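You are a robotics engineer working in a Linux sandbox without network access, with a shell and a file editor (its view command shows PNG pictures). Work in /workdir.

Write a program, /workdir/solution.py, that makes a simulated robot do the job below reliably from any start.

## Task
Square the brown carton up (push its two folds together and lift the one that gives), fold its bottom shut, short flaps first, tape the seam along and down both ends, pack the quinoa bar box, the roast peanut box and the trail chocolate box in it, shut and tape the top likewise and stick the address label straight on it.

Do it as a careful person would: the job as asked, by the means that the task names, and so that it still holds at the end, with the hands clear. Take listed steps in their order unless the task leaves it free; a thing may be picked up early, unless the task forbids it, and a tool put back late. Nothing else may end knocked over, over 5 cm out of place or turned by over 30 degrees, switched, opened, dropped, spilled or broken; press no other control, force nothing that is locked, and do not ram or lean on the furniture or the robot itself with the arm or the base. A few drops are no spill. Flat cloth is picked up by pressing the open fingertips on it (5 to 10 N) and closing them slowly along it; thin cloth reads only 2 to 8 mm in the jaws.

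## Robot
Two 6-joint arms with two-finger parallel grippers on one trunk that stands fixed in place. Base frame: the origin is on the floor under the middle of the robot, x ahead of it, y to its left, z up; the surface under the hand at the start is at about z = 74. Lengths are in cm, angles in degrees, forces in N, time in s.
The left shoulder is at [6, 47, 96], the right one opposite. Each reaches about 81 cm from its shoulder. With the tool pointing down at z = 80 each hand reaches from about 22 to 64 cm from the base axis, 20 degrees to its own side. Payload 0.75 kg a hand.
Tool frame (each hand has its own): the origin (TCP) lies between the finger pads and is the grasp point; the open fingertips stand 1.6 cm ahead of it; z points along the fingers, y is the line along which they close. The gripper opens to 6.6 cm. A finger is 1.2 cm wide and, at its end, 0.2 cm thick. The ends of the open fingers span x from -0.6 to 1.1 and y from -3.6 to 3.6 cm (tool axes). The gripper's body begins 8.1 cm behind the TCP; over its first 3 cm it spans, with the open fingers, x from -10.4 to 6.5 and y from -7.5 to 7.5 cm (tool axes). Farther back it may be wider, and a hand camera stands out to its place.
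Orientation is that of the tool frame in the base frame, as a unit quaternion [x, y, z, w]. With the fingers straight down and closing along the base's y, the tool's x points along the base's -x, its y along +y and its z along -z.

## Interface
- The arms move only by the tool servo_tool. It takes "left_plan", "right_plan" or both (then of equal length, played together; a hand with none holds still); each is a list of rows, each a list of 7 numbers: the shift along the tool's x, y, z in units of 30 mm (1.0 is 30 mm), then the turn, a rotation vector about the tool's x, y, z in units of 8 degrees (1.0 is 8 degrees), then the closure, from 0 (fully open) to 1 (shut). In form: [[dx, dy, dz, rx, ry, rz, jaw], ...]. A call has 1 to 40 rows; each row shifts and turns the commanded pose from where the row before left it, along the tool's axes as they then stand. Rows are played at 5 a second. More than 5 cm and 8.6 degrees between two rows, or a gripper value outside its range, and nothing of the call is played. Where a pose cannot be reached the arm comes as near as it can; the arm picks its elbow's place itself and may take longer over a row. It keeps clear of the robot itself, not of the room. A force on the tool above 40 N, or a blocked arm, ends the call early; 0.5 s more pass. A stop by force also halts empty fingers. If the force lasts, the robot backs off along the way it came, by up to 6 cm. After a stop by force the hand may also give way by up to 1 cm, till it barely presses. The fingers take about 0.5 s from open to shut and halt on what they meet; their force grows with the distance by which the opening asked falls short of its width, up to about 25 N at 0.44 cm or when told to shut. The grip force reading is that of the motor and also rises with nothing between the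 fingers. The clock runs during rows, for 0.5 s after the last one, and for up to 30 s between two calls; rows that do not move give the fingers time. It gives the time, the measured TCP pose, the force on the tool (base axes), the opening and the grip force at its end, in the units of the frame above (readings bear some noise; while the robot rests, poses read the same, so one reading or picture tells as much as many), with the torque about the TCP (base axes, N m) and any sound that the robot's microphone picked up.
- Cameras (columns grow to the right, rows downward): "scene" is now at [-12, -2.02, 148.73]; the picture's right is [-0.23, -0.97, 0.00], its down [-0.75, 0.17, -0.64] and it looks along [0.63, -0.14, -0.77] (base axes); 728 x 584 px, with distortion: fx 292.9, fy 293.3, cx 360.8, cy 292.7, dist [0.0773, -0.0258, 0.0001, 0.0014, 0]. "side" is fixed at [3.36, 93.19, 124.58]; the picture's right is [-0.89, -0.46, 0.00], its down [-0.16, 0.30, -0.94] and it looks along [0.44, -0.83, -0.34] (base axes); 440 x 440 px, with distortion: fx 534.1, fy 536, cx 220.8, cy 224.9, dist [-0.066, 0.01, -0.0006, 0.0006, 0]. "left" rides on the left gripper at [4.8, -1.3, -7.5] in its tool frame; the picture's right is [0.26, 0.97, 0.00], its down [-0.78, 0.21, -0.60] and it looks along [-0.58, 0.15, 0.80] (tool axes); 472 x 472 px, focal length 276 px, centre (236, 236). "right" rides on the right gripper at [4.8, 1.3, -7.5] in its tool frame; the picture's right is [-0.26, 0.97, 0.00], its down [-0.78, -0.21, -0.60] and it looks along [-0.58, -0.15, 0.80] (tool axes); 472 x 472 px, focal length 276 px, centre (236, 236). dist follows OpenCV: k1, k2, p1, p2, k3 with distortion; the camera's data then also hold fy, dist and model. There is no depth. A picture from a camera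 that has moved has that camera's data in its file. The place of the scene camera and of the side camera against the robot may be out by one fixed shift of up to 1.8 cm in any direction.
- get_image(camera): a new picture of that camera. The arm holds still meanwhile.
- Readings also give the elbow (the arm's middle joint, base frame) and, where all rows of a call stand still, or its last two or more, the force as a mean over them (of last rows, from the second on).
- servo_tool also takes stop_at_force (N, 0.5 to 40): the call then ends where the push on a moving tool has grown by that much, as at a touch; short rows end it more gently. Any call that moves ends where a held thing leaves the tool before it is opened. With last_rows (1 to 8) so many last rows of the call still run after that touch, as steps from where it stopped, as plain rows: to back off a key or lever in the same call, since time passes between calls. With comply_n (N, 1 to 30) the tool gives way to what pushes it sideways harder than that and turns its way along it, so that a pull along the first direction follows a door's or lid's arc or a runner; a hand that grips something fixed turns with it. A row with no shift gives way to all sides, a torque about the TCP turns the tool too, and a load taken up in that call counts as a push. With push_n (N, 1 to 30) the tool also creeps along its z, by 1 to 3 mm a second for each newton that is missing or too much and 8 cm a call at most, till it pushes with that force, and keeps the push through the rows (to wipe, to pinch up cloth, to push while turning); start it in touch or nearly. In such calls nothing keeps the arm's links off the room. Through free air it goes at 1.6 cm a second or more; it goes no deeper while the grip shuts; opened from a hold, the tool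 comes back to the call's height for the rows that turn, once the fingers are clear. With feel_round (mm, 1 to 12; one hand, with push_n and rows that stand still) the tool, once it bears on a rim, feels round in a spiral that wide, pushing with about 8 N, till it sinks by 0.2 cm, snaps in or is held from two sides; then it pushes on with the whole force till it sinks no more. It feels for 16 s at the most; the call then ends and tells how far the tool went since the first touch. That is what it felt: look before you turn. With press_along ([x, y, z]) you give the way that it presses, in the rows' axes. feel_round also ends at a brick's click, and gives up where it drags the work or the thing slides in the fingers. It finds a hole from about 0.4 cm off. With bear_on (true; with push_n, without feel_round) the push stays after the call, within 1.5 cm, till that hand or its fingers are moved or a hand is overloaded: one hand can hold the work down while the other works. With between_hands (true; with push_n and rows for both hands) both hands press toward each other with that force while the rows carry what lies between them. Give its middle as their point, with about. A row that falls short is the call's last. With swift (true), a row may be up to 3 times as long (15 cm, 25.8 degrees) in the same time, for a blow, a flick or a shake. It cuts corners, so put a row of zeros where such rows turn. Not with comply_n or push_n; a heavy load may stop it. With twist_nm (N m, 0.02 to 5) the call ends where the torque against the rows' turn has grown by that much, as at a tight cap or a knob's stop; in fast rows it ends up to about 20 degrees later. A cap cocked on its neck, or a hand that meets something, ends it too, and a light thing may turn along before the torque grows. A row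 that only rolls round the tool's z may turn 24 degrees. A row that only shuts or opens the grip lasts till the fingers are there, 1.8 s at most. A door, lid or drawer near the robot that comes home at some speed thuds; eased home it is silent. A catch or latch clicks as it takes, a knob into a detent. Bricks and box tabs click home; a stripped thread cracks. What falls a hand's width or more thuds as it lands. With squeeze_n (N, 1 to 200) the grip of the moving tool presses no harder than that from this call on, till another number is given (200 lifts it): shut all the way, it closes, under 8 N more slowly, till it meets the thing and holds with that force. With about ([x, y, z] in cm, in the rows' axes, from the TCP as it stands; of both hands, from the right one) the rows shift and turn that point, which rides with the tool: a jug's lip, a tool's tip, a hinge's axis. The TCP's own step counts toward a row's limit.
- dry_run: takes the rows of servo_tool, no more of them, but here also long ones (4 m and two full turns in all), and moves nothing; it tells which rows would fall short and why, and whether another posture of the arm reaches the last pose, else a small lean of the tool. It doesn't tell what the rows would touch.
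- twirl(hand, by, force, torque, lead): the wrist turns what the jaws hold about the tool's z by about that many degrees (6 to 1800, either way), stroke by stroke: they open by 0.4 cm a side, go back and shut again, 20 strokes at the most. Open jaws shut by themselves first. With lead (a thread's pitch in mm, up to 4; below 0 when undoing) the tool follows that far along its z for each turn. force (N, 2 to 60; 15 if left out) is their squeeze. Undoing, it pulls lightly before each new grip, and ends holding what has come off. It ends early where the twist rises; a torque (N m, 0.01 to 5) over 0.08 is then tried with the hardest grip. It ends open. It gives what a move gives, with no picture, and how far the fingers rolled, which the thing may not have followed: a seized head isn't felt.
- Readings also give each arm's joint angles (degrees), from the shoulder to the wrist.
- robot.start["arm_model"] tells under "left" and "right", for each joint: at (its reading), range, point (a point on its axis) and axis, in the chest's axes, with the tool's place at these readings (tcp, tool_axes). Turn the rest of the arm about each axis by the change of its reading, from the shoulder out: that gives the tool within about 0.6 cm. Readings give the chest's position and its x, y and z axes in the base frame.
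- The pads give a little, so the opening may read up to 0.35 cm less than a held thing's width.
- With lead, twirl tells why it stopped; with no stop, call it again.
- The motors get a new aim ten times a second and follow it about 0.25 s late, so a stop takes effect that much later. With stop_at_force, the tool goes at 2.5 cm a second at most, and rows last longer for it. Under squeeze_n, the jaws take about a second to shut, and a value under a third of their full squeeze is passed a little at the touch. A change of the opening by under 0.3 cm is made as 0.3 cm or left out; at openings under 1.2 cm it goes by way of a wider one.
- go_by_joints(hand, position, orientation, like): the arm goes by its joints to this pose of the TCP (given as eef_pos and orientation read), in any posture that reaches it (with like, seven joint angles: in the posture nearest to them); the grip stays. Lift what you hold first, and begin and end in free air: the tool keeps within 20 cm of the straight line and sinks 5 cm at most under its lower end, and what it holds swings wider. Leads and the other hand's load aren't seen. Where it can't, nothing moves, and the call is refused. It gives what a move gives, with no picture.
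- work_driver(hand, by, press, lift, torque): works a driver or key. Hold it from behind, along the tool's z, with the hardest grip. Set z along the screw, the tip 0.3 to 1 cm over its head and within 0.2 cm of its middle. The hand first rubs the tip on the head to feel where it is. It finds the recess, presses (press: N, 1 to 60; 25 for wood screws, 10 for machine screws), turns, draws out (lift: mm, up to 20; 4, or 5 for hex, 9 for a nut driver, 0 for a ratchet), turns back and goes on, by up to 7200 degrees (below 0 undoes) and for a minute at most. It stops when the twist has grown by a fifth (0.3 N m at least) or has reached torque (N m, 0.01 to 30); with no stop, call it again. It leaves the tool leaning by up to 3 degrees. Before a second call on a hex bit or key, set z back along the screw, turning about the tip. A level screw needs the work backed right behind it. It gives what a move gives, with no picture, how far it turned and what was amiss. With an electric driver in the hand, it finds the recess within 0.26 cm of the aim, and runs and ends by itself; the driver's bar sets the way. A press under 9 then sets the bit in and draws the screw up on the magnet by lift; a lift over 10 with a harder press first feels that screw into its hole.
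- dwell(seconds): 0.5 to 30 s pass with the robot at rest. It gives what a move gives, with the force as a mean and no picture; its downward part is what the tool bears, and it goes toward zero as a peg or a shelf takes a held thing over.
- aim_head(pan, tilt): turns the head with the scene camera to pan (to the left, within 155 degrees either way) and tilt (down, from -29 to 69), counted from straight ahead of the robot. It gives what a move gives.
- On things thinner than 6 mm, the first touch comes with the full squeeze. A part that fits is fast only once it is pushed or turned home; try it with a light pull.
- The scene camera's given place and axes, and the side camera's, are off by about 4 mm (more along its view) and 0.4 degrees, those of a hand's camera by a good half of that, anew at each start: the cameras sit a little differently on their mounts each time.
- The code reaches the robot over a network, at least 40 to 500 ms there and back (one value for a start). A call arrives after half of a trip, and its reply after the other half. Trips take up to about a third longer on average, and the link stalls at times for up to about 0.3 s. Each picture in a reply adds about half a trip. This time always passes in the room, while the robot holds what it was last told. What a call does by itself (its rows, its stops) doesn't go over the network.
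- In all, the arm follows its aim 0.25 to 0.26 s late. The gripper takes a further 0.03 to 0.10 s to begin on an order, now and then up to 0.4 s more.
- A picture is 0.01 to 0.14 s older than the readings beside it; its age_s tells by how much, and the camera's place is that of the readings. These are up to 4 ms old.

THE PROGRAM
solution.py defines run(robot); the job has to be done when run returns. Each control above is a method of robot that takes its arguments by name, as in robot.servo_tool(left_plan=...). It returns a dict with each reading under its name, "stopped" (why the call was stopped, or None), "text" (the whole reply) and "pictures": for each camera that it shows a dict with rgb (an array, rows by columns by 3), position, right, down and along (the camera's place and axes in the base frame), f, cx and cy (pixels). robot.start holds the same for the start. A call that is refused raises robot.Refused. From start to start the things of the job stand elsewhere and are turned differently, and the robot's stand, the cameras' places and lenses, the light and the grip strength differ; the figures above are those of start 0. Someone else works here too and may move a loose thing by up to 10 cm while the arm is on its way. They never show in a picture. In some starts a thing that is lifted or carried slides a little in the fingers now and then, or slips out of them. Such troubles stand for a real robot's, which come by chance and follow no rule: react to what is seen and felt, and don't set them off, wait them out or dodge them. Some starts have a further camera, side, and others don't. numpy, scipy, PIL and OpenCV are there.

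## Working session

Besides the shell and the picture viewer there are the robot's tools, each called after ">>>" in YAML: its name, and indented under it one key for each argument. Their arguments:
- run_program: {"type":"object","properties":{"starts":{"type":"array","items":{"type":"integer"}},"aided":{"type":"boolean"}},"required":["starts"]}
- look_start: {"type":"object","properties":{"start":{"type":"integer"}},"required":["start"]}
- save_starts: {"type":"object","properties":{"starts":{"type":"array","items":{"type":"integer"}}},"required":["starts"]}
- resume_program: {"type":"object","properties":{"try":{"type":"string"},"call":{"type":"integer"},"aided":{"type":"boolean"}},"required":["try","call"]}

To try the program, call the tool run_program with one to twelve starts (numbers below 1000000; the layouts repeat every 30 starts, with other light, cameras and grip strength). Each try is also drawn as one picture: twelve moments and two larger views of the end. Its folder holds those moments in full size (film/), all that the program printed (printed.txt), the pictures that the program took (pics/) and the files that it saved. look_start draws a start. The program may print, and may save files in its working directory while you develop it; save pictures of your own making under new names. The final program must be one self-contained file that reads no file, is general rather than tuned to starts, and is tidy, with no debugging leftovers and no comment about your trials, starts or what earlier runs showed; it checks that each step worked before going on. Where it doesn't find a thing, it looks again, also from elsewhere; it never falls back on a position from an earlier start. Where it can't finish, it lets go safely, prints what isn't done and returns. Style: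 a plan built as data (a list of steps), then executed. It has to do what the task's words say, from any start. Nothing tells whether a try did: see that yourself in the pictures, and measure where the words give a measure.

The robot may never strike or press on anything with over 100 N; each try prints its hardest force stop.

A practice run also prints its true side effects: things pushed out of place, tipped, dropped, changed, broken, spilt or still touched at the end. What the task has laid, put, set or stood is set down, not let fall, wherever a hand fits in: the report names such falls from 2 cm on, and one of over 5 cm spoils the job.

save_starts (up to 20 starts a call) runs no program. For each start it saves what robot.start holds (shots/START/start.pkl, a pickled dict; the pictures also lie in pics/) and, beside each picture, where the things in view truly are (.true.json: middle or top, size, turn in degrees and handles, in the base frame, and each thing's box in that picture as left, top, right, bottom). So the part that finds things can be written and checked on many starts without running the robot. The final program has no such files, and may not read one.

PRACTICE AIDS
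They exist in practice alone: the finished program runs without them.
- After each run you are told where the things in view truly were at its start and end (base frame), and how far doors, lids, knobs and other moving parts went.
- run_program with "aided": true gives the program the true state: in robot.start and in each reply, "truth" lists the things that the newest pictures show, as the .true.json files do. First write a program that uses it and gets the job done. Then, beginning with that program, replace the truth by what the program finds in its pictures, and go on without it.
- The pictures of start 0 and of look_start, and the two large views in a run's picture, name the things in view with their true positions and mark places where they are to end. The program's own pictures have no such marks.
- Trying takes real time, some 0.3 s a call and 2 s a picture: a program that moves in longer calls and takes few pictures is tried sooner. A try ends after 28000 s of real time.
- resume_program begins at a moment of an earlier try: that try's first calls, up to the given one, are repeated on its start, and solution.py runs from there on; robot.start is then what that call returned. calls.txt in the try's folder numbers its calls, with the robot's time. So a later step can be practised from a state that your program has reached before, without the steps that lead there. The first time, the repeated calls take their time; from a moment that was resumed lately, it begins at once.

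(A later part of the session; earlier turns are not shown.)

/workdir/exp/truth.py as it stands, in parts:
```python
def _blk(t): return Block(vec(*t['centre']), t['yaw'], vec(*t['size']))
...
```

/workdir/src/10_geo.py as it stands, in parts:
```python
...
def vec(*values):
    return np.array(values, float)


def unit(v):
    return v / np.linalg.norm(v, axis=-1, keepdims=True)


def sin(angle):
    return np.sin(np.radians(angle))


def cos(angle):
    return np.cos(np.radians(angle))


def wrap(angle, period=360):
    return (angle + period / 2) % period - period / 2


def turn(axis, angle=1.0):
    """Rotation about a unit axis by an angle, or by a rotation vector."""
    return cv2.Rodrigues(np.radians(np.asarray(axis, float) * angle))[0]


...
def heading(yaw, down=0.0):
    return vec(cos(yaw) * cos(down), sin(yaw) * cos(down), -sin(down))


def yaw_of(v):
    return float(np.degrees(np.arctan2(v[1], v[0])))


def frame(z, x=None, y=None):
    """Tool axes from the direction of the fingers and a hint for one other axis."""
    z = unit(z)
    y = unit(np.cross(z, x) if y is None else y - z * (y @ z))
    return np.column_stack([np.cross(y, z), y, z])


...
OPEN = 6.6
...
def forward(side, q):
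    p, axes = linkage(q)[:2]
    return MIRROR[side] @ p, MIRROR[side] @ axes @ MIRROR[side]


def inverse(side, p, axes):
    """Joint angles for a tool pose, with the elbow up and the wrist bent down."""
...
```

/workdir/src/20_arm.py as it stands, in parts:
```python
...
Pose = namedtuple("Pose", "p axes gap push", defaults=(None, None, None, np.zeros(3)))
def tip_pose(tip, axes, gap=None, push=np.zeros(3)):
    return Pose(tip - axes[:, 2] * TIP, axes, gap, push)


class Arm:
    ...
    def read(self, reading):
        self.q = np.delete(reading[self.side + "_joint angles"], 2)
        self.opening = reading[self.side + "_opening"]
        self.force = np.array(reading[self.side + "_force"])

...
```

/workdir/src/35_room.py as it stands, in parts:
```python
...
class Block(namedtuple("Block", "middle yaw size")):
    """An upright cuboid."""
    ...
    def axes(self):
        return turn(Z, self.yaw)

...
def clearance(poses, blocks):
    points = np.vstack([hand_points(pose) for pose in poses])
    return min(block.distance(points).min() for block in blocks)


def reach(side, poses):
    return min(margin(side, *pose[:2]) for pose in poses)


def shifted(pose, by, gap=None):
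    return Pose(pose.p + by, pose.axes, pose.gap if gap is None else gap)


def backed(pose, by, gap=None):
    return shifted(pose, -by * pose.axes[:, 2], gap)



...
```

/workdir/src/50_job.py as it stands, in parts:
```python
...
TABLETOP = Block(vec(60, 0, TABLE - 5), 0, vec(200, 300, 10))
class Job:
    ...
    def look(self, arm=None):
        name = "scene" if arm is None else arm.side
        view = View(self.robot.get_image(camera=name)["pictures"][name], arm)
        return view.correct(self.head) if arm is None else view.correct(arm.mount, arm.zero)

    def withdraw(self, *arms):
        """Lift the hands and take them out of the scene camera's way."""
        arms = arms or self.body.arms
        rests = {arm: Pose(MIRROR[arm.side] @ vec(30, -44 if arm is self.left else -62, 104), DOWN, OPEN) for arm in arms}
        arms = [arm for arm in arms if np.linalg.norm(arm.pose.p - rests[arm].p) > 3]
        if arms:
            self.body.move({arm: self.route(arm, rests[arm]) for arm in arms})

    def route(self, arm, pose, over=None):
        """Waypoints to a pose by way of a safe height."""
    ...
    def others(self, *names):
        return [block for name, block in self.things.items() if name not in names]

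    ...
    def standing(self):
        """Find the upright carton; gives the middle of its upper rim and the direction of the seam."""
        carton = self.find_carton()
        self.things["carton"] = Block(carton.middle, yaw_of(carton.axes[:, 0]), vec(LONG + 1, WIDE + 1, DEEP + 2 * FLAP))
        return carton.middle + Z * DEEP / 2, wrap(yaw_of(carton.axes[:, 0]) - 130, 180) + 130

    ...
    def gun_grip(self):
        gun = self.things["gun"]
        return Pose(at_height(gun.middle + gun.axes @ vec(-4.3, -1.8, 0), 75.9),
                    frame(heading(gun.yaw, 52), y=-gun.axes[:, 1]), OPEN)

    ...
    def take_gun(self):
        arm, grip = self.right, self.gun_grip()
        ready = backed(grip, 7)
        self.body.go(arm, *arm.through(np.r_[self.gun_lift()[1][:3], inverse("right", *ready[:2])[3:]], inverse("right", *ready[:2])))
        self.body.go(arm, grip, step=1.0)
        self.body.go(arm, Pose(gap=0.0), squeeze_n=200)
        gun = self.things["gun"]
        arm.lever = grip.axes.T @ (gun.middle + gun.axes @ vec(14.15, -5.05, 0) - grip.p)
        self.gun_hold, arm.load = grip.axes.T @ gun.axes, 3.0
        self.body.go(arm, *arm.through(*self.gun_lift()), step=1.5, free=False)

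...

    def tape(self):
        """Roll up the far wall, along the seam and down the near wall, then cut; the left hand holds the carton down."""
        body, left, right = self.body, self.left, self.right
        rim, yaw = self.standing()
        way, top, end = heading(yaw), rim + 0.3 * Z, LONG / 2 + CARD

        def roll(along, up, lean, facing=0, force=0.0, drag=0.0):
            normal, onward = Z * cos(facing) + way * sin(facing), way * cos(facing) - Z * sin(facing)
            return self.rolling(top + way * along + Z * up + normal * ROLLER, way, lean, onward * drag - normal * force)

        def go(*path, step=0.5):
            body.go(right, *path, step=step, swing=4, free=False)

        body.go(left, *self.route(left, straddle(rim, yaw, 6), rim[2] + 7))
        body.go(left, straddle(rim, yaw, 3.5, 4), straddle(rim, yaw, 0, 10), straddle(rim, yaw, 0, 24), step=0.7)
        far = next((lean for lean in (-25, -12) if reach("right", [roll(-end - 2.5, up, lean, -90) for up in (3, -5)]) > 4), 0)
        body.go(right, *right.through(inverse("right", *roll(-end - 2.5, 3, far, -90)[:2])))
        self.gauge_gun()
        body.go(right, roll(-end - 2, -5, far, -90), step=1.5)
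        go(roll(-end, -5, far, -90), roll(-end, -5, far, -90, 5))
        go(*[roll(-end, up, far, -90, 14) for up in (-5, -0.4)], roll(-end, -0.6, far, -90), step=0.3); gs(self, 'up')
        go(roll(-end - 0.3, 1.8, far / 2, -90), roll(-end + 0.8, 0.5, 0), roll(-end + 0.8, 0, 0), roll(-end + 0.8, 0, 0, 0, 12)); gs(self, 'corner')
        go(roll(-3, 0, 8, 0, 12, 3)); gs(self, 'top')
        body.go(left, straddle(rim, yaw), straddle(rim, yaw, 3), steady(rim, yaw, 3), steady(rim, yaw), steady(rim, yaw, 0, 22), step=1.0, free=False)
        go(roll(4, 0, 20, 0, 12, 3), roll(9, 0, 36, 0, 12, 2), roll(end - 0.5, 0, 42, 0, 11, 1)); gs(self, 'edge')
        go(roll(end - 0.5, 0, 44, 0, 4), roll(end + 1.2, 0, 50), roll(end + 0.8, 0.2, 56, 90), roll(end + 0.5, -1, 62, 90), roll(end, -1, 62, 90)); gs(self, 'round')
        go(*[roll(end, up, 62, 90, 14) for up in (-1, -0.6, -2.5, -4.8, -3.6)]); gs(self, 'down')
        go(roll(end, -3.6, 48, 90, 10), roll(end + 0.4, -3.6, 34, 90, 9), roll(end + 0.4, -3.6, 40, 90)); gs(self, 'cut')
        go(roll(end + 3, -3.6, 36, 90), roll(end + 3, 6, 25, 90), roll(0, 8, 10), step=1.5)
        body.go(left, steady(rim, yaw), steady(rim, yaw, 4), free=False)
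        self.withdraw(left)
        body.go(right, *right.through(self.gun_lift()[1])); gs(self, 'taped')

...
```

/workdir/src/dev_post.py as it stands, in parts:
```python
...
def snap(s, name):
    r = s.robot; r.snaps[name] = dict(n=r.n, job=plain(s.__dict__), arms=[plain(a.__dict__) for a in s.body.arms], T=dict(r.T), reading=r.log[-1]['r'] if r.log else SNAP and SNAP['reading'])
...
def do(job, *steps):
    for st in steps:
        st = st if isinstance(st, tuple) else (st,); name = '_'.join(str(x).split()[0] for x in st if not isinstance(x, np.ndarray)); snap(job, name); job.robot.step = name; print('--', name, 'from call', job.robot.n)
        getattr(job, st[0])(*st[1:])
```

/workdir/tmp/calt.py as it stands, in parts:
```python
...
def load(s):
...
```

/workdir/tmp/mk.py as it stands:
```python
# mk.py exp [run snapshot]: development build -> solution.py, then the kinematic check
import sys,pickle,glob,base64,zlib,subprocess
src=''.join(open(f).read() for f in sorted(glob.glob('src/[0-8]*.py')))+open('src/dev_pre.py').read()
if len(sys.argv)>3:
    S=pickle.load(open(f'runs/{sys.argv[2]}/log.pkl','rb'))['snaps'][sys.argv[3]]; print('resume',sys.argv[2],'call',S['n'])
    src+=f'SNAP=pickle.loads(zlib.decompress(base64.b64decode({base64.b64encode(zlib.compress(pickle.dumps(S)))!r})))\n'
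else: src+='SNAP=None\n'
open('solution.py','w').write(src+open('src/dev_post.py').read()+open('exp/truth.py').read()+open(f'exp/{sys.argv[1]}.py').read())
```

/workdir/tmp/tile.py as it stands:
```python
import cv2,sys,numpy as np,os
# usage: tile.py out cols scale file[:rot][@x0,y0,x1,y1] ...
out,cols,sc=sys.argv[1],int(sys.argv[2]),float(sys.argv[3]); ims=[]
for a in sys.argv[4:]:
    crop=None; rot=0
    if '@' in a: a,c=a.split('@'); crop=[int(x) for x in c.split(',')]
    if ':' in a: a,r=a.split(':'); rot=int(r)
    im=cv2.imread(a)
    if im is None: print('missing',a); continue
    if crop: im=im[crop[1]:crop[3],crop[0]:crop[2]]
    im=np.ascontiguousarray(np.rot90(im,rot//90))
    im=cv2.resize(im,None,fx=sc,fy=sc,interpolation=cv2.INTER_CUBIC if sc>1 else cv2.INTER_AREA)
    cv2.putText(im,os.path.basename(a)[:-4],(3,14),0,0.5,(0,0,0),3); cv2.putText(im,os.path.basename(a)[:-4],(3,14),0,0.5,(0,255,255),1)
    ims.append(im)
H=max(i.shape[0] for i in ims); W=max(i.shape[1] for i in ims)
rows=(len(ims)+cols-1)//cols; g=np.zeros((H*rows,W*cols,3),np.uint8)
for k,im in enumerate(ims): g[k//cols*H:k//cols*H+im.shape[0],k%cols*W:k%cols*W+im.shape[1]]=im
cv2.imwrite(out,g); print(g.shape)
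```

View /workdir/tmp/a.png

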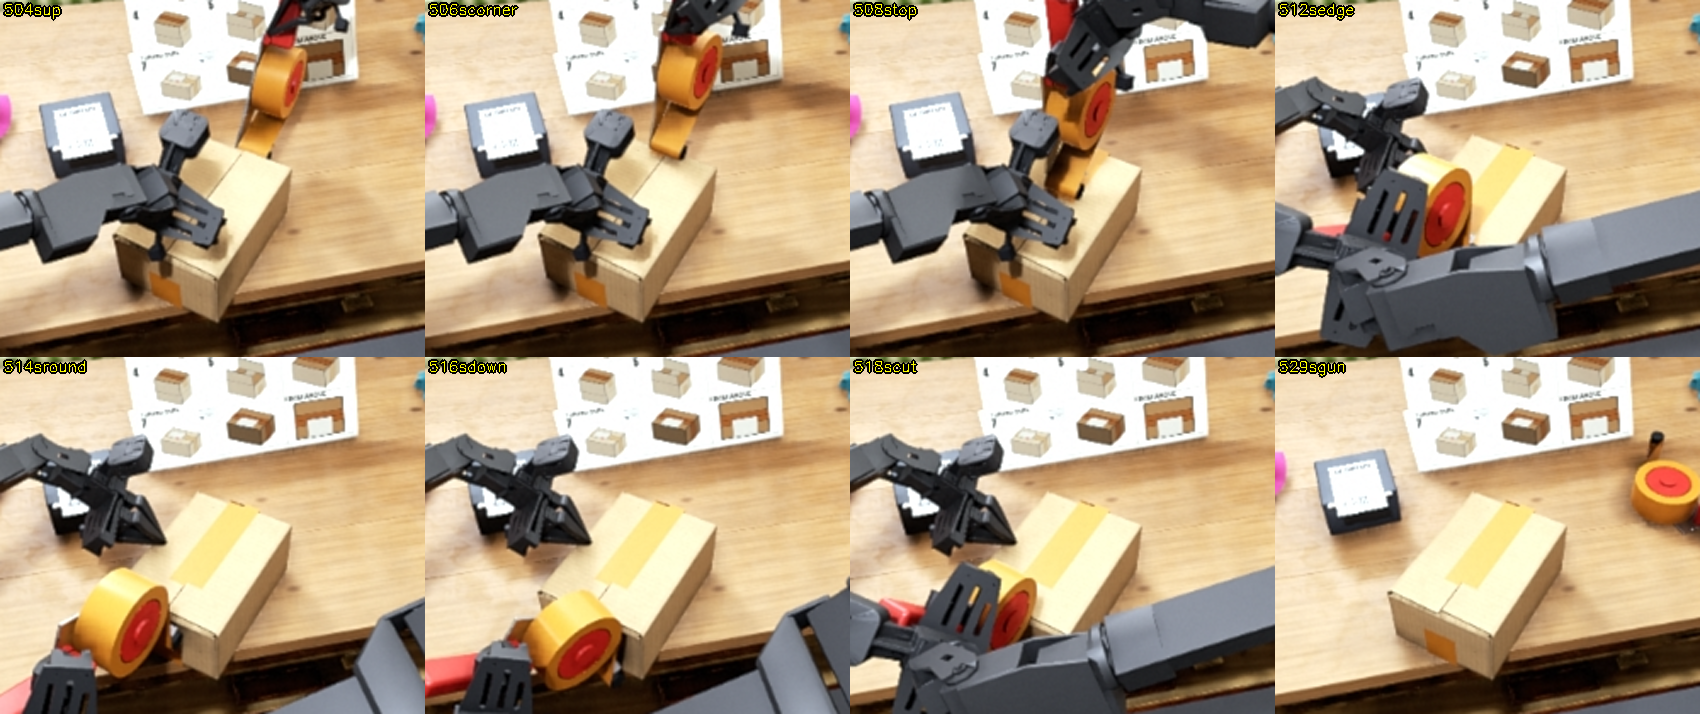

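```bash
cd /workdir && cat > tmp/gunlat.py <<'E'
import glob,pickle,sys
exec(''.join(open(f).read() for f in sorted(glob.glob('src/[0-3]*.py'))))
np.set_printoptions(precision=1,suppress=True,linewidth=170)
for run in sys.argv[1:]:
    L=pickle.load(open(f'runs/{run}/log.pkl','rb')); print(run)
    for v in L['views']:
        T=v['truth']; W=v['world']
        if 'red tape gun' not in T or 'gun_hold' not in W or 'carton' not in W: continue
        g=T['red tape gun']; c=W['carton']; mid,ax=c[1],c[2]; yaw=wrap(yaw_of(ax[:,0])-130,180)+130
        A=turn(Z,yaw); top=mid+Z*5.3
        p,R=forward('right',v['q']['right']); G=R@W['gun_hold']
        h=(vec(*g['handles'][0])-top)@A; m=(vec(*g['centre'])-top)@A
        lever=L['snaps']['put_gun']['arms'][1]['lever']
        print('%-16s'%v['name'],'handle',h,'centre',m,'tcp',(p-top)@A,'roller(kin)',(p+R@lever-top)@A,'axle',(G[:,2]@A)*10,'q',v['q']['right'].round(),g['yaw'],g['tilt'])
E
python3 tmp/gunlat.py 051_start3 054_start3
```

```text
051_start3
232s.png         handle [-32.9  29.1  15.4] centre [-36.   20.7  18.4] tcp [-36.   25.1  16.6] roller(kin) [-46.6  12.6  25.6] axle [5.8 2.5 7.7] q [-19. -13. 128. 110.  20.  42.] 15.0 31
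236s.png         handle [-27.8   0.8  23.6] centre [-25.3  -1.   14.6] tcp [-25.9  -1.   19.2] roller(kin) [-15.1  -3.6   4. ] axle [-0.  10.  -0.2] q [  3.  26.  61.  53.  69. -41.] 114.0 100
246sup.png       handle [-25.5  -0.3  18.9] centre [-23.1  -0.2   9.7] tcp [-23.6  -1.1  14.3] roller(kin) [-12.8  -0.1  -1. ] axle [ 0. 10.  0.] q [  7.  29.  60.  45.  74. -38.] 139.0 90
248scorner.png   handle [-14.   -0.2  24.6] centre [-15.5  -0.2  15.2] tcp [-14.1  -1.2  19.5] roller(kin) [-10.6  -0.3   1.1] axle [ 0.1 10.  -0. ] q [ 23.  10.  76.  20.  56. -29.] 144.0 90
250stop.png      handle [-2.4 -0.1 24.9] centre [-5.1 -0.1 15.7] tcp [-3.2 -1.1 19.8] roller(kin) [-2.  -0.2  1.1] axle [ 0.1 10.  -0. ] q [41.  3. 85. -1. 49. -8.] -43.0 90
254sedge.png     handle [24.9 -0.1 20.1] centre [17.1  0.1 14.7] tcp [20.9 -1.2 16.5] roller(kin) [11.2  0.   0.5] axle [ 0.1 10.   0.1] q [ 85.  22.  71. -55.  75.  30.] -43.0 89
256sround.png    handle [32.1 -0.  13. ] centre [23.1  0.1  9.9] tcp [27.4 -1.3 10.6] roller(kin) [13.  -0.3 -1.3] axle [ 0.1 10.  -0.1] q [ 93.  39.  62. -69.  86.  31.] -42.0 91
258sdown.png     handle [29.7 -1.1 10.3] centre [21.1 -0.6  6.3] tcp [25.2 -2.3  7.3] roller(kin) [10.7 -0.6 -4.4] axle [ 0.5 10.  -0.1] q [ 91.  41.  65. -70.  84.  36.] -44.0 91
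260scut.png      handle [25.3  0.1 17.2] centre [19.   0.1 10.2] tcp [22.5 -1.2 12.9] roller(kin) [13.5 -0.2 -3.5] axle [ 0.1 10.  -0.1] q [ 86.  24.  75. -56.  71.  38.] -42.0 91
265staped.png    handle [-32.5  29.9  15.7] centre [-35.9  21.6  18.9] tcp [-35.6  26.4  16.8] roller(kin) [-46.6  14.3  26. ] axle [5.1 1.  8.5] q [-19. -13. 127. 112.  20.  41.] 15.0 32
271sgun.png      handle [-28.6  29.2 -15. ] centre [-32.1  20.3 -15. ] tcp [-24.9  44.6  11.8] roller(kin) [-12.9  50.9  -1.2] axle [5.4 5.  6.7] q [-32. -14. 109.   0.  85. -32.] 16.0 0
272s.png         handle [-28.6  29.2 -15. ] centre [-32.1  20.3 -15. ] tcp [-24.9  44.6  11.8] roller(kin) [-12.9  50.9  -1.2] axle [5.4 5.  6.7] q [-32. -14. 109.   0.  85. -32.] 16.0 0
054_start3
496s.png         handle [-33.   29.6  23. ] centre [-36.3  21.2  25.9] tcp [-35.8  26.1  23.9] roller(kin) [-46.7  13.7  32.9] axle [5.8 2.4 7.8] q [-19. -13. 127. 109.  19.  43.] 15.0 30
500s.png         handle [-27.2   0.5  22.9] centre [-24.9  -1.3  13.9] tcp [-25.6  -1.1  18.9] roller(kin) [-14.8  -3.6   3.8] axle [-0.  10.  -0.1] q [  4.  29.  70.  57.  63. -52.] 114.0 101
504sup.png       handle [-24.9  -0.2  18.2] centre [-23.   -0.1   8.9] tcp [-23.5  -0.9  14.2] roller(kin) [-12.7   0.1  -1.1] axle [-0. 10.  0.] q [  7.  33.  69.  48.  66. -48.] 142.0 90
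506scorner.png   handle [-14.2  -0.   24.6] centre [-15.8   0.   15.2] tcp [-14.4  -1.1  20.3] roller(kin) [-11.1  -0.6   1.8] axle [ 0.2 10.  -0.2] q [ 23.  12.  87.  25.  43. -37.] 164.0 89
508stop.png      handle [-2.6  0.  24.9] centre [-5.3  0.1 15.7] tcp [-3.4 -1.1 20.5] roller(kin) [-2.3 -0.5  1.8] axle [ 0.1 10.  -0.2] q [ 41.   5.  96.  -0.  36. -10.] -45.0 90
512sedge.png     handle [24.6 -0.  19.2] centre [16.5  0.7 14.3] tcp [20.9 -1.  16.4] roller(kin) [11.1  0.3  0.5] axle [ 0.1 10.   0.1] q [ 84.  24.  82. -59.  67.  41.] -47.0 86
514sround.png    handle [31.5  0.2 12.4] centre [22.5  0.3  9.3] tcp [27.4 -1.1 10.5] roller(kin) [13.  -0.  -1.4] axle [ 0.1 10.  -0.1] q [ 93.  44.  69. -70.  81.  42.] -42.0 90
516sdown.png     handle [28.1 -2.2  9.8] centre [20.3  0.8  5.2] tcp [24.3 -2.2  7.1] roller(kin) [ 9.7 -0.1 -4.4] axle [ 0.7 10.   0.1] q [ 90.  47.  70. -71.  80.  44.] -62.0 91
518scut.png      handle [25.   0.4 16.2] centre [18.5  0.6  9.3] tcp [22.5 -1.  12.8] roller(kin) [13.6 -0.  -3.7] axle [ 0.1 10.  -0.1] q [ 86.  27.  84. -60.  64.  49.] -43.0 90
523staped.png    handle [-32.5  30.3  23.7] centre [-35.9  22.1  27. ] tcp [-35.2  27.5  24.3] roller(kin) [-46.3  15.5  33.5] axle [5.2 0.9 8.5] q [-19. -13. 127. 111.  20.  41.] 16.0 32
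529sgun.png      handle [-28.5  29.2  -7.6] centre [-32.1  20.4  -7.6] tcp [-23.8  45.6  19.2] roller(kin) [-11.7  51.7   6.2] axle [5.5 4.9 6.7] q [-32. -14. 109.   0.  85. -32.] 16.0 0
```

```bash
cd /workdir && ls runs/021_start3/*.png | tr '\n' ' ' | sed 's|runs/021_start3/||g'; cd runs/021_start3 && python3 ../../tmp/tile.py ../../tmp/a.png 6 0.55 $(ls 0[0-3]*[lr].png | head -18); python3 - <<'E'
import json,glob
for s in range(12):
    for t in json.load(open(glob.glob(f'/workdir/shots/{s}/pics/*scene.true.json')[0]))['things']:
        if 'label' in t['name']: print(s,t)
E
```

```text
film.png l0.png l1.png l10.png l11.png l12.png l13.png l14.png l15.png l16.png l17.png l2.png l3.png l4.png l5.png l6.png l7.png l8.png l9.png r0.png r1.png r10.png r11.png r12.png r13.png r14.png r15.png r16.png r17.png r2.png r3.png r4.png r5.png r6.png r7.png r8.png r9.png s0.png s1.png s10.png s13.png s16.png s4.png s7.png 0 {'name': 'address label', 'centre': [59.8, -2.3, 81.5], 'size': [7.6, 11.4, 0.0], 'yaw': -124.0, 'tilt': 0, 'foot_top_z': [81.4, 81.6], 'box': [297, 247, 333, 276]}
1 {'name': 'address label', 'centre': [60.7, -4.8, 81.5], 'size': [7.6, 11.4, 0.0], 'yaw': -82.0, 'tilt': 0, 'foot_top_z': [81.4, 81.6], 'box': [338, 290, 365, 299]}
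2 {'name': 'address label', 'centre': [63.0, 5.8, 81.5], 'size': [7.6, 11.4, 0.0], 'yaw': -72.0, 'tilt': 0, 'foot_top_z': [81.4, 81.6], 'box': [298, 279, 331, 299]}
3 {'name': 'address label', 'centre': [62.7, 4.5, 81.5], 'size': [7.6, 11.4, 0.0], 'yaw': -84.0, 'tilt': 0, 'foot_top_z': [81.4, 81.6], 'box': [253, 169, 284, 206]}
4 {'name': 'address label', 'centre': [62.7, 5.5, 81.5], 'size': [7.6, 11.4, 0.0], 'yaw': -95.0, 'tilt': 0, 'foot_top_z': [81.4, 81.6], 'box': [360, 189, 390, 215]}
5 {'name': 'address label', 'centre': [56.0, -6.2, 81.5], 'size': [7.6, 11.4, 0.0], 'yaw': -85.0, 'tilt': 0, 'foot_top_z': [81.4, 81.6], 'box': [227, 178, 272, 218]}
6 {'name': 'address label', 'centre': [59.4, -0.7, 81.5], 'size': [7.6, 11.4, 0.0], 'yaw': -120.0, 'tilt': 0, 'foot_top_z': [81.4, 81.6], 'box': [300, 199, 320, 226]}
6 {'name': 'label feeder', 'centre': [61.7, -2.0, 77.7], 'size': [12.0, 11.8, 7.5], 'yaw': -120.0, 'tilt': 0, 'foot_top_z': [74.0, 81.5], 'box': [298, 196, 344, 237]}
7 {'name': 'address label', 'centre': [65.1, 8.6, 81.5], 'size': [7.6, 11.4, 0.0], 'yaw': -127.0, 'tilt': 0, 'foot_top_z': [81.4, 81.6], 'box': [232, 231, 270, 264]}
7 {'name': 'label feeder', 'centre': [67.2, 7.0, 77.7], 'size': [12.0, 11.8, 7.5], 'yaw': -127.0, 'tilt': 0, 'foot_top_z': [74.0, 81.5], 'box': [230, 224, 285, 275]}
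8 {'name': 'address label', 'centre': [64.2, 8.9, 81.5], 'size': [7.6, 11.4, 0.0], 'yaw': -109.0, 'tilt': 0, 'foot_top_z': [81.4, 81.6]}
9 {'name': 'address label', 'centre': [56.2, -3.9, 81.5], 'size': [7.6, 11.4, 0.0], 'yaw': -106.0, 'tilt': 0, 'foot_top_z': [81.4, 81.6], 'box': [242, 196, 270, 229]}
10 {'name': 'address label', 'centre': [63.2, 4.7, 81.5], 'size': [7.6, 11.4, 0.0], 'yaw': -74.0, 'tilt': 0, 'foot_top_z': [81.4, 81.6], 'box': [310, 229, 335, 258]}
11 {'name': 'address label', 'centre': [61.7, 5.7, 81.5], 'size': [7.6, 11.4, 0.0], 'yaw': -101.0, 'tilt': 0, 'foot_top_z': [81.4, 81.6], 'box': [284, 242, 306, 268]}ls: cannot access '0[0-3]*[lr].png': No such file or directory
Traceback (most recent call last):
  File "/workdir/runs/021_start3/../../tmp/tile.py", line 15, in <module>
    H=max(i.shape[0] for i in ims); W=max(i.shape[1] for i in ims)
ValueError: max() iterable argument is empty
```

View /workdir/tmp/a.png

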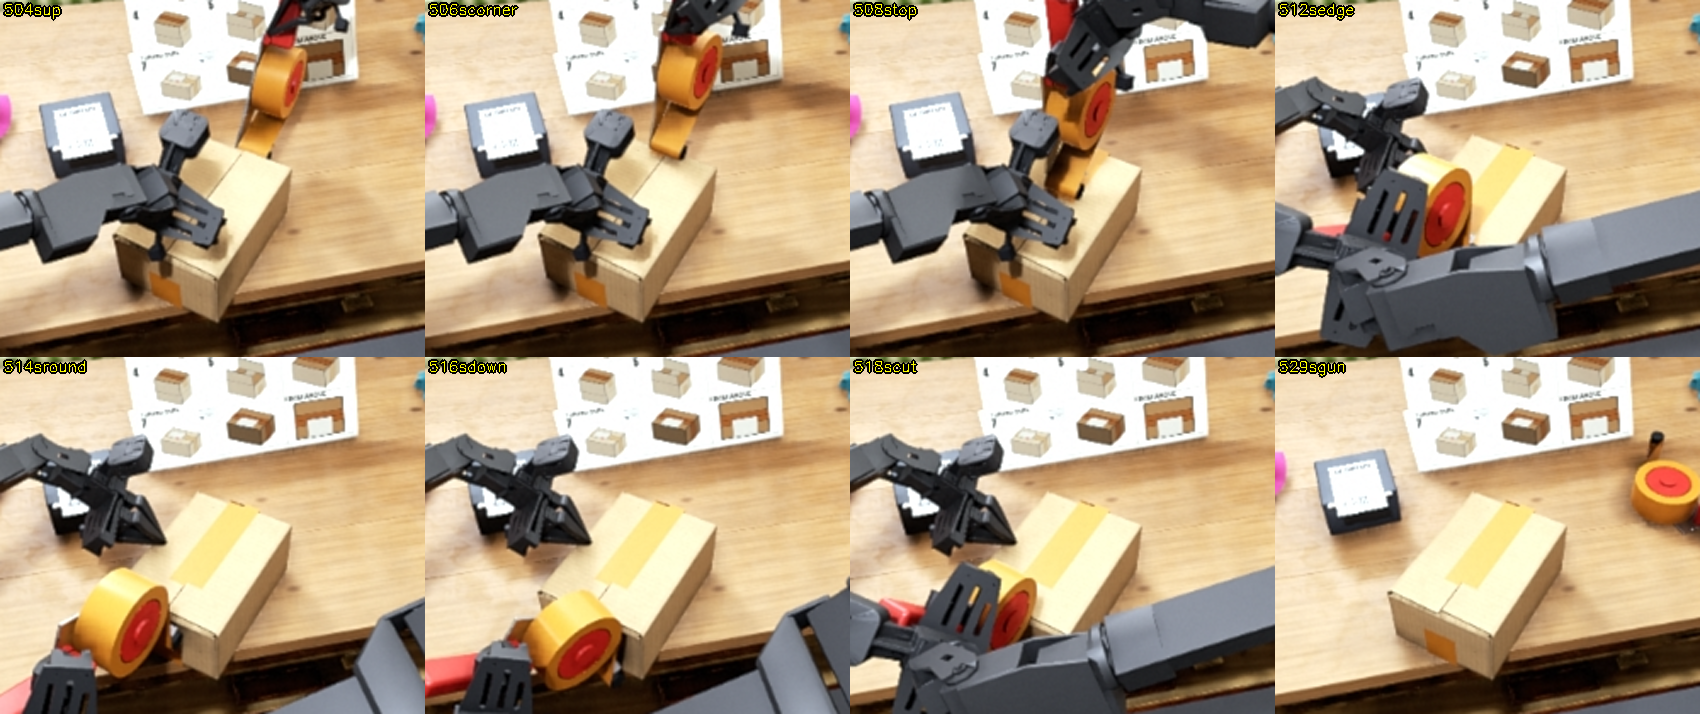

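```bash
cd /workdir && python3 - <<'E'
s=open('src/50_job.py').read()
s=s.replace('''        arm, grip = self.right, self.gun_grip()
        ready = backed(grip, 7)
''','''        self.find_gun()
        arm, grip = self.right, self.gun_grip()
        ready = backed(grip, 7)
''')
s=s.replace("body.go(right, roll(-end - 2, -5, far, -90), step=1.5)","body.go(right, roll(-end - 2, -4, far, -90), step=1.5)").replace("go(roll(-end, -5, far, -90), roll(-end, -5, far, -90, 5))","go(roll(-end, -4, far, -90), roll(-end, -4, far, -90, 5))").replace("for up in (-5, -0.4)]","for up in (-4, -0.4)]").replace("(-1, -0.6, -2.5, -4.8, -3.6)","(-1, -0.6, -2.5, -4.2, -3.6)")
open('src/50_job.py','w').write(s)
open('exp/truth.py','a').write('''def find_gun(s):
    s.look(); s.things['gun'] = _blk(s.robot.T['red tape gun'])
Job.find_gun = find_gun
''')
E
cat > exp/g7.py <<'E'
def cam(job, arm, eye, target, tag, x):
    ax = frame(unit(target - eye), x=x); s = 1 if arm is job.right else -1
    C = np.column_stack([vec(-0.26*s, .97, 0), vec(-.78, -.21*s, -.6), vec(-.58, -.15*s, .8)]); C = Rotation.from_matrix(C).as_matrix()
    best = max((Pose(eye - (R := ax @ turn(Z, a) @ C.T) @ vec(4.8, 1.3*s, -7.5), R, OPEN) for a in range(0, 360, 15)), key=lambda P: min(reach(arm.side, [P]), 15) + 3 * min(clearance([P], job.others() + [TABLETOP]), 4))
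    job.body.go(arm, *job.route(arm, best)); job.look(arm, tag)
def dev(job):
    job.taped = 1
    do(job, 'take_gun', 'tape', 'put_gun')
    rim, yaw = job.standing(); t = heading(yaw); job.things['carton'] = job.things['carton']._replace(size=vec(23,16,11))
    job.body.go(job.right, *job.route(job.right, Pose(rim - t * 19 + Z * 4, frame(heading(yaw, 75), x=-t), OPEN))); job.look(job.right, 'far')
    snap(job, 'looks')
    cam(job, job.right, vec(60, -24, 92), vec(77, -22, 80), 'board', Y); job.withdraw()
    cam(job, job.left, vec(52, 10, 94), vec(61, 4, 81.5), 'label', Y)
    cam(job, job.left, vec(55, 18, 86), vec(60, 4, 81.5), 'label', Y); job.withdraw()
E
python3 tmp/mk.py g7 053_start3 end && python3 tmp/fake.py
```

```text
resume 053_start3 call 490
kinematics ok
```

>>> resume_program:
  try: "053_start3"
  call: 490
  aided: true

```text
start 3: the program ran to its end; ended at 1219 s after 51 calls; force stops 0; side effects: none; picture: runs/055_start3/film.png
truly, at the start (base frame, cm): brown carton middle [51.4, -16.3, 74.2], turned -88.0 degrees; quinoa bar box middle [41.2, 2.2, 75.9], turned -38.0 degrees; brown carton inside top [46.9, -16.4, 81.8], turned -88.0 degrees; roast peanut box middle [41.7, 12.8, 76.0], turned -13.0 degrees; trail chocolate box middle [53.0, 5.4, 75.5], turned -83.0 degrees; address label middle [62.7, 4.5, 81.5], turned -84.0 degrees; brown carton back wall middle [51.9, -31.2, 75.1], turned to 178.0 degrees (shut 90.0, open 0.0); brown carton back bottom flap middle [43.0, -31.5, 75.1], turned to 0.0 degrees (shut 90.0, open 0.0); brown carton right bottom flap middle [43.5, -35.0, 74.4], turned to -0.0 degrees (shut 90.0, open 0.0); brown carton back top flap middle [60.7, -31.0, 75.1], turned to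 0.0 degrees (shut 90.0, open 0.0); red tape gun middle [51.3, -49.6, 76.9], turned 15.0 degrees; brown carton front bottom flap middle [42.5, -16.5, 74.2], turned to 0.0 degrees (shut 90.0, open 0.0); brown carton left wall middle [51.3, -12.8, 74.8], turned to 2.0 degrees (shut 90.0, open 0.0); brown carton left bottom flap middle [42.8, -13.0, 74.8], turned to 0.0 degrees (shut 90.0, open 0.0); brown carton front top flap middle [60.3, -16.0, 74.2], turned to 0.0 degrees (shut 90.0, open 0.0); brown carton left top flap middle [59.8, -12.5, 74.8], turned to 0.0 degrees (shut 90.0, open 0.0)
truly, at the end (base frame, cm): brown carton middle [37.0, -17.9, 79.2], turned 139.0 degrees; trail chocolate box middle [42.2, -12.9, 79.9], turned -129.0 degrees; address label middle [62.7, 4.5, 81.5], turned -84.0 degrees; red tape gun middle [51.9, -47.8, 76.9], turned 17.0 degrees
truly, parts that move: brown carton back wall turns from 90 (shut) to 0 (open) degrees: 178 at the start, 92.6 to 178 on the way, 92.6 at the end; brown carton back bottom flap turns from 90 (shut) to 0 (open) degrees: 0 at the start, 0 to 90 on the way, 90 at the end; brown carton right bottom flap turns from 90 (shut) to 0 (open) degrees: -0 at the start, -0 to -0 on the way, -0 at the end; brown carton back top flap turns from 90 (shut) to 0 (open) degrees: 0 at the start, 0 to 90.4 on the way, 90.3 at the end; brown carton front bottom flap turns from 90 (shut) to 0 (open) degrees: 0 at the start, 0 to 0 on the way, 0 at the end; brown carton left wall turns from 90 (shut) to 0 (open) degrees: 2 at the start, 2 to 87.4 on the way, 87.4 at the end; brown carton left bottom flap turns from 90 (shut) to 0 (open) degrees: 0 at the start, 0 to 89.7 on the way, 89.7 at the end; brown carton front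 top flap turns from 90 (shut) to 0 (open) degrees: 0 at the start, 0 to 90.3 on the way, 90.2 at the end
-- take_gun from call 490
-- tape from call 496
pivot 10.371160835859865
#505 up [37.0, -17.9, 79.2] 139.0 90 [90.0, 90.3, 90.0, 90.3] piv -0 lag [-0.3  0.2  0.4] [ 6.  0. -6.] L [-0.1  0.2 -0.1] rip snap, rip, snap, rip
#507 corner [37.0, -17.9, 79.2] 139.0 90 [90.0, 90.4, 90.0, 90.3] piv -0 lag [-0.2 -0.1  0.2] [ 4.  1. 14.] L [-0.2  0.1 -0.1] rip
#509 top [37.0, -17.9, 79.2] 139.0 90 [90.0, 90.4, 90.0, 90.3] piv -0 lag [ 0.6 -0.7  0.1] [4. 1. 6.] L [-0.2  0.1 -0.1] rip, rip, rip
#513 edge [37.0, -17.9, 79.2] 139.0 90 [90.0, 90.3, 90.0, 90.3] piv -0 lag [0.2 0.1 0.7] [ 0. -5.  2.] L [-0.2  0.2 -0.2] rip, rip, rip, rip, rip rip
#515 round [37.0, -17.9, 79.2] 139.0 90 [90.0, 90.3, 90.0, 90.3] piv 0 lag [ 0.3 -0.4  0.1] [-0.  5. -5.] L [-0.2  0.2 -0.2] 
#517 down [37.0, -17.9, 79.2] 139.0 90 [90.0, 90.3, 90.0, 90.3] piv -0 lag [-1.4  1.   0.7] [-6. 10. -6.] L [-0.2  0.2 -0.2] rip, rip, snap, rip
#519 cut [37.0, -17.9, 79.2] 139.0 90 [90.0, 90.3, 90.0, 90.3] piv -0 lag [ 0.4 -0.3 -0. ] [-0. -6. -4.] L [-0.1  0.2 -0.2] snap
#524 taped [37.0, -17.9, 79.2] 139.0 90 [90.0, 90.3, 90.0, 90.2] piv -0 lag [-0.3 -0.2 -0.5] [ 5. -2. -4.] L [ 0.1 -0.  -0. ] 
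-- put_gun from call 524
#530 gun [37.0, -17.9, 79.2] 139.0 90 {'backT': 90.3, 'frontT': 90.2, 'leftT': 90.0, 'rightT': 90.0} L tip[ 29.9  44.  102.4] lag[ 0.1 -0.  -0. ] F[ 3. -1.  2.] R tip[ 30.1 -62.  102.3] lag[-0.1  0.   0.1] F[ 1. -1.  1.]
{'name': 'red tape gun', 'centre': [51.9, -47.8, 76.9], 'size': [30.7, 12.5, 5.8], 'yaw': 17.0, 'tilt': 0, 'foot_top_z': [74.0, 79.8], 'handles': [[43.4, -52.2, 76.9]]}
end at call 541
```

```bash
cd /workdir/runs/055_start3 && ls *.png | tr '\n' ' '; python3 ../../tmp/tile.py ../../tmp/a.png 3 1.15 530sgun.png@130,120,602,460 $(ls *far.png *board.png *label.png); python3 ../../tmp/gunlat.py ../runs/055_start3 2>/dev/null | head -0
```

```text
491s.png 497s.png 501s.png 505sup.png 507scorner.png 509stop.png 513sedge.png 515sround.png 517sdown.png 519scut.png 524staped.png 530sgun.png 531s.png 533rfar.png 535rboard.png 538llabel.png 540llabel.png film.png (1086, 1629, 3)
```

View /workdir/tmp/a.png

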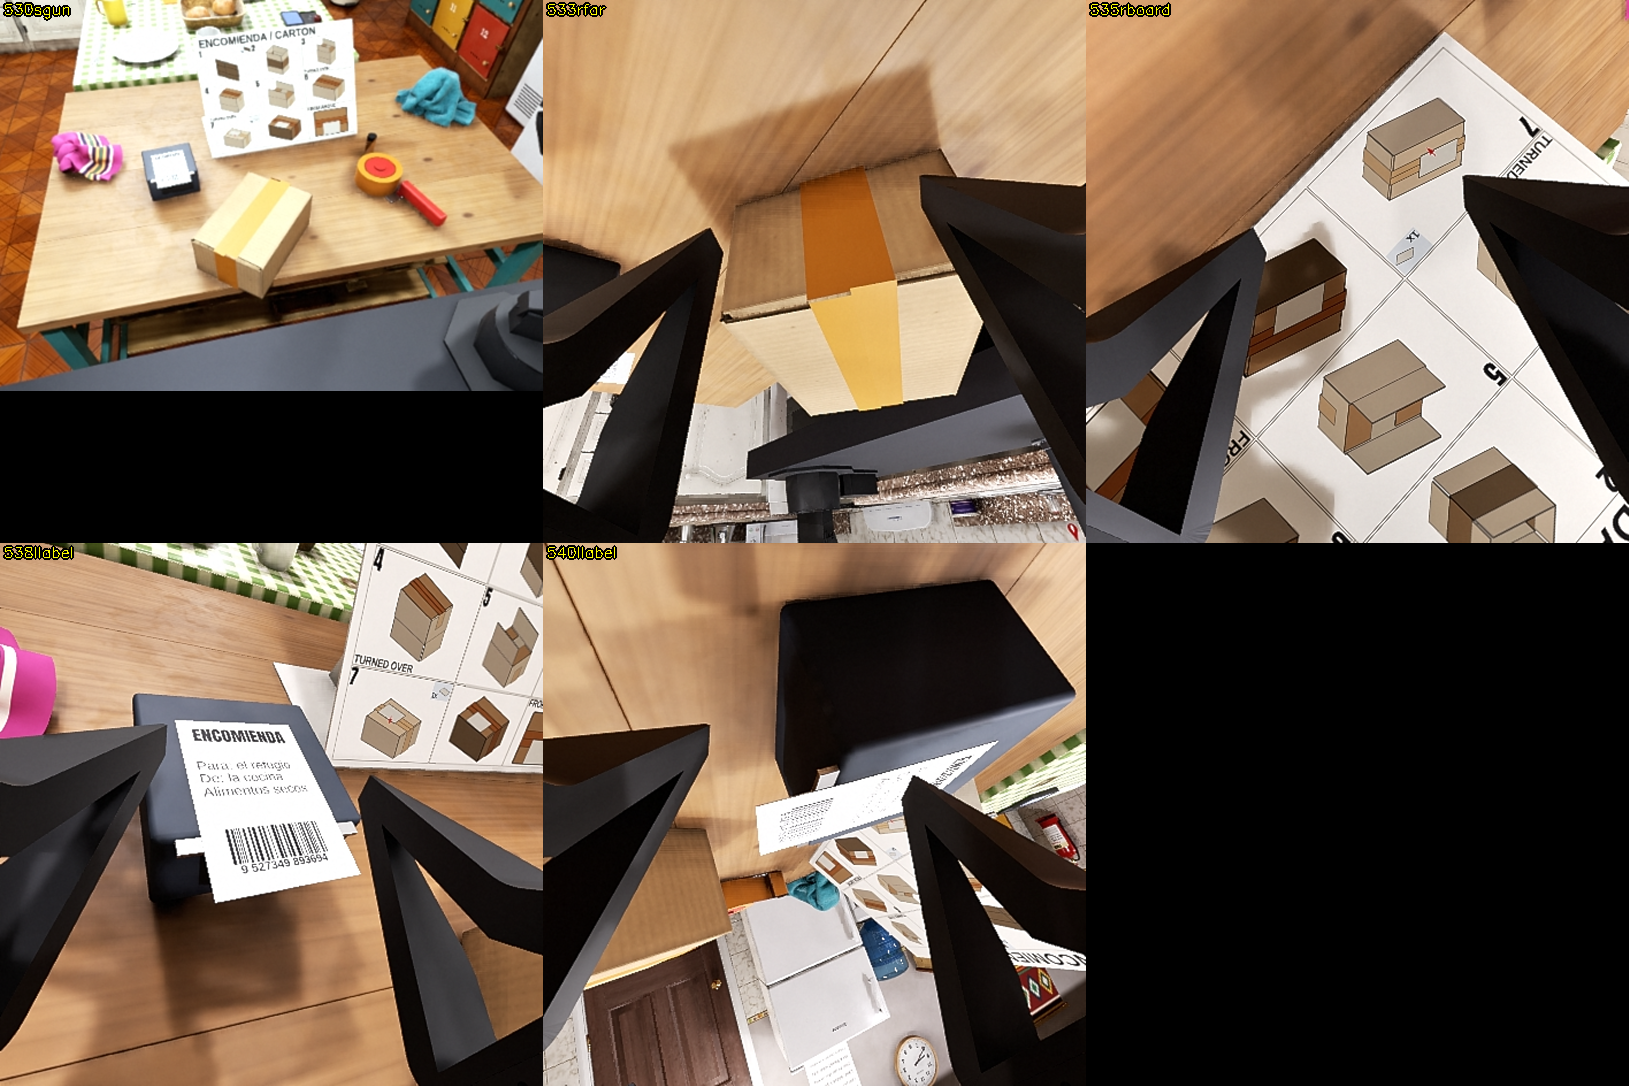

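```bash
cd /workdir && python3 - <<'E'
s=open('src/50_job.py').read()
s=s.replace("def tape(self):","def tape(self, depth):").replace("roll(-end - 2, -4, far, -90)","roll(-end - 2, -depth, far, -90)").replace("go(roll(-end, -4, far, -90), roll(-end, -4, far, -90, 5))","go(roll(-end, -depth, far, -90), roll(-end, -depth, far, -90, 5))").replace("for up in (-4, -0.4)]","for up in (-depth, -0.4)]").replace("(-1, -0.6, -2.5, -4.2, -3.6)","(-1, -0.6, -2.5, -depth, -3.1)").replace("roll(end, -3.6, 48, 90, 10), roll(end + 0.4, -3.6, 34, 90, 9), roll(end + 0.4, -3.6, 40, 90)","roll(end, -3.1, 48, 90, 10), roll(end + 0.4, -3.3, 34, 90, 9), roll(end + 0.4, -3.3, 40, 90)").replace("go(roll(end + 3, -3.6, 36, 90)","go(roll(end + 3, -3.3, 36, 90)")
s+='''
    # ------------------------------------------------------------ the label

    @staticmethod
    def label_grip(edge, yaw, tilt, skew, gap=0.0):
        """The left hand pinching a label by the middle of an edge or, skewed, by its corner; yaw points along the label."""
        lay = turn(Z, yaw) @ turn(Y, tilt)
        return tip_pose(edge + turn(Z, yaw) @ vec(1.5, 1.5 * sin(skew), 0), lay @ frame(heading(-skew), y=-Z), gap)

    def take_label(self):
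        arm, label = self.left, self.things["label"]
        yaw = label.yaw + 90
        edge, rooms = label.middle - heading(yaw) * 5.7, {}
        for skew in range(0, 70, 5):
            grip = self.label_grip(edge, yaw, 16, skew, 3.0)
            poses = [grip, backed(grip, 4), shifted(backed(grip, 4), 8 * Z)]
            rooms[skew] = min(reach("left", poses) / 4, clearance(poses, self.others("label", "feeder")), 2) - skew / 100
        skew = max(rooms, key=rooms.get); print({k: round(v, 1) for k, v in rooms.items()})
        grip = self.label_grip(edge, yaw, 16, skew, 3.0)
        self.body.go(arm, *self.route(arm, backed(grip, 4)))
        self.body.go(arm, grip, step=0.8); ls(self, 'in')
        self.body.go(arm, Pose(gap=0.0), squeeze_n=200); ls(self, 'shut')
        for far, tilt in ((3, 20), (6, 26), (10, 30), (14, 30)):
            self.body.go(arm, self.label_grip(edge + heading(yaw) * far * (1 - cos(tilt)) + Z * far * sin(tilt), yaw, tilt, skew), step=0.6, swing=3, free=False); ls(self, f'peel{far}')
        self.skew = skew
'''
open('src/50_job.py','w').write(s)
open('exp/truth.py','a').write('''def ls(job, tag):
    job.look(None, tag); job.look(job.right, tag); T = job.robot.T; t = T['address label']; h = ' '.join(x for x in job.body.sounds if x); job.body.sounds.clear()
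    print('#%d' % job.robot.n, tag, t['centre'], t['yaw'], t['tilt'], t['size'], t['foot_top_z'], 'tip', job.left.tip, 'lag', job.left.lag, job.left.force.round(), job.left.opening, h, T.get('label feeder', {}).get('centre'))
def cam(job, arm, eye, target, tag, x=Y):
    ax = frame(unit(target - eye), x=x); s = 1 if arm is job.right else -1
    C = np.column_stack([vec(-0.26*s, .97, 0), vec(-.78, -.21*s, -.6), vec(-.58, -.15*s, .8)]); C = Rotation.from_matrix(C).as_matrix()
    best = max((Pose(eye - (R := ax @ turn(Z, a) @ C.T) @ vec(4.8, 1.3*s, -7.5), R, OPEN) for a in range(0, 360, 15)), key=lambda P: min(reach(arm.side, [P]), 15) + 3 * min(clearance([P], job.others() + [TABLETOP]), 4))
    job.body.go(arm, *job.route(arm, best)); job.look(arm, tag)
''')
E
cat > exp/g8.py <<'E'
def dev(job):
    job.things['carton'] = Block(job.carton.middle + Z * 0.2, yaw_of(job.carton.axes[:, 0]), vec(22.7, 15.7, 10.8))
    cam(job, job.right, vec(58, -20, 97), vec(58, 4, 82), 'watch')
    do(job, 'take_label')
E
python3 tmp/mk.py g8 055_start3 end && python3 tmp/fake.py && python3 - <<'E'
import glob
exec(''.join(open(f).read() for f in sorted(glob.glob('/workdir/src/[0-5]*.py'))))
g=Job.label_grip(vec(57,4,81.5),6,16,30); print(g.axes.round(2), inverse('left',*g[:2]).round())
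E
```

```text
resume 055_start3 call 541
kinematics ok
[[-0.39 -0.27  0.88]
 [-0.91 -0.03 -0.41]
 [ 0.14 -0.96 -0.24]] [  45.   53.   86. -148.   39. -103.]
```

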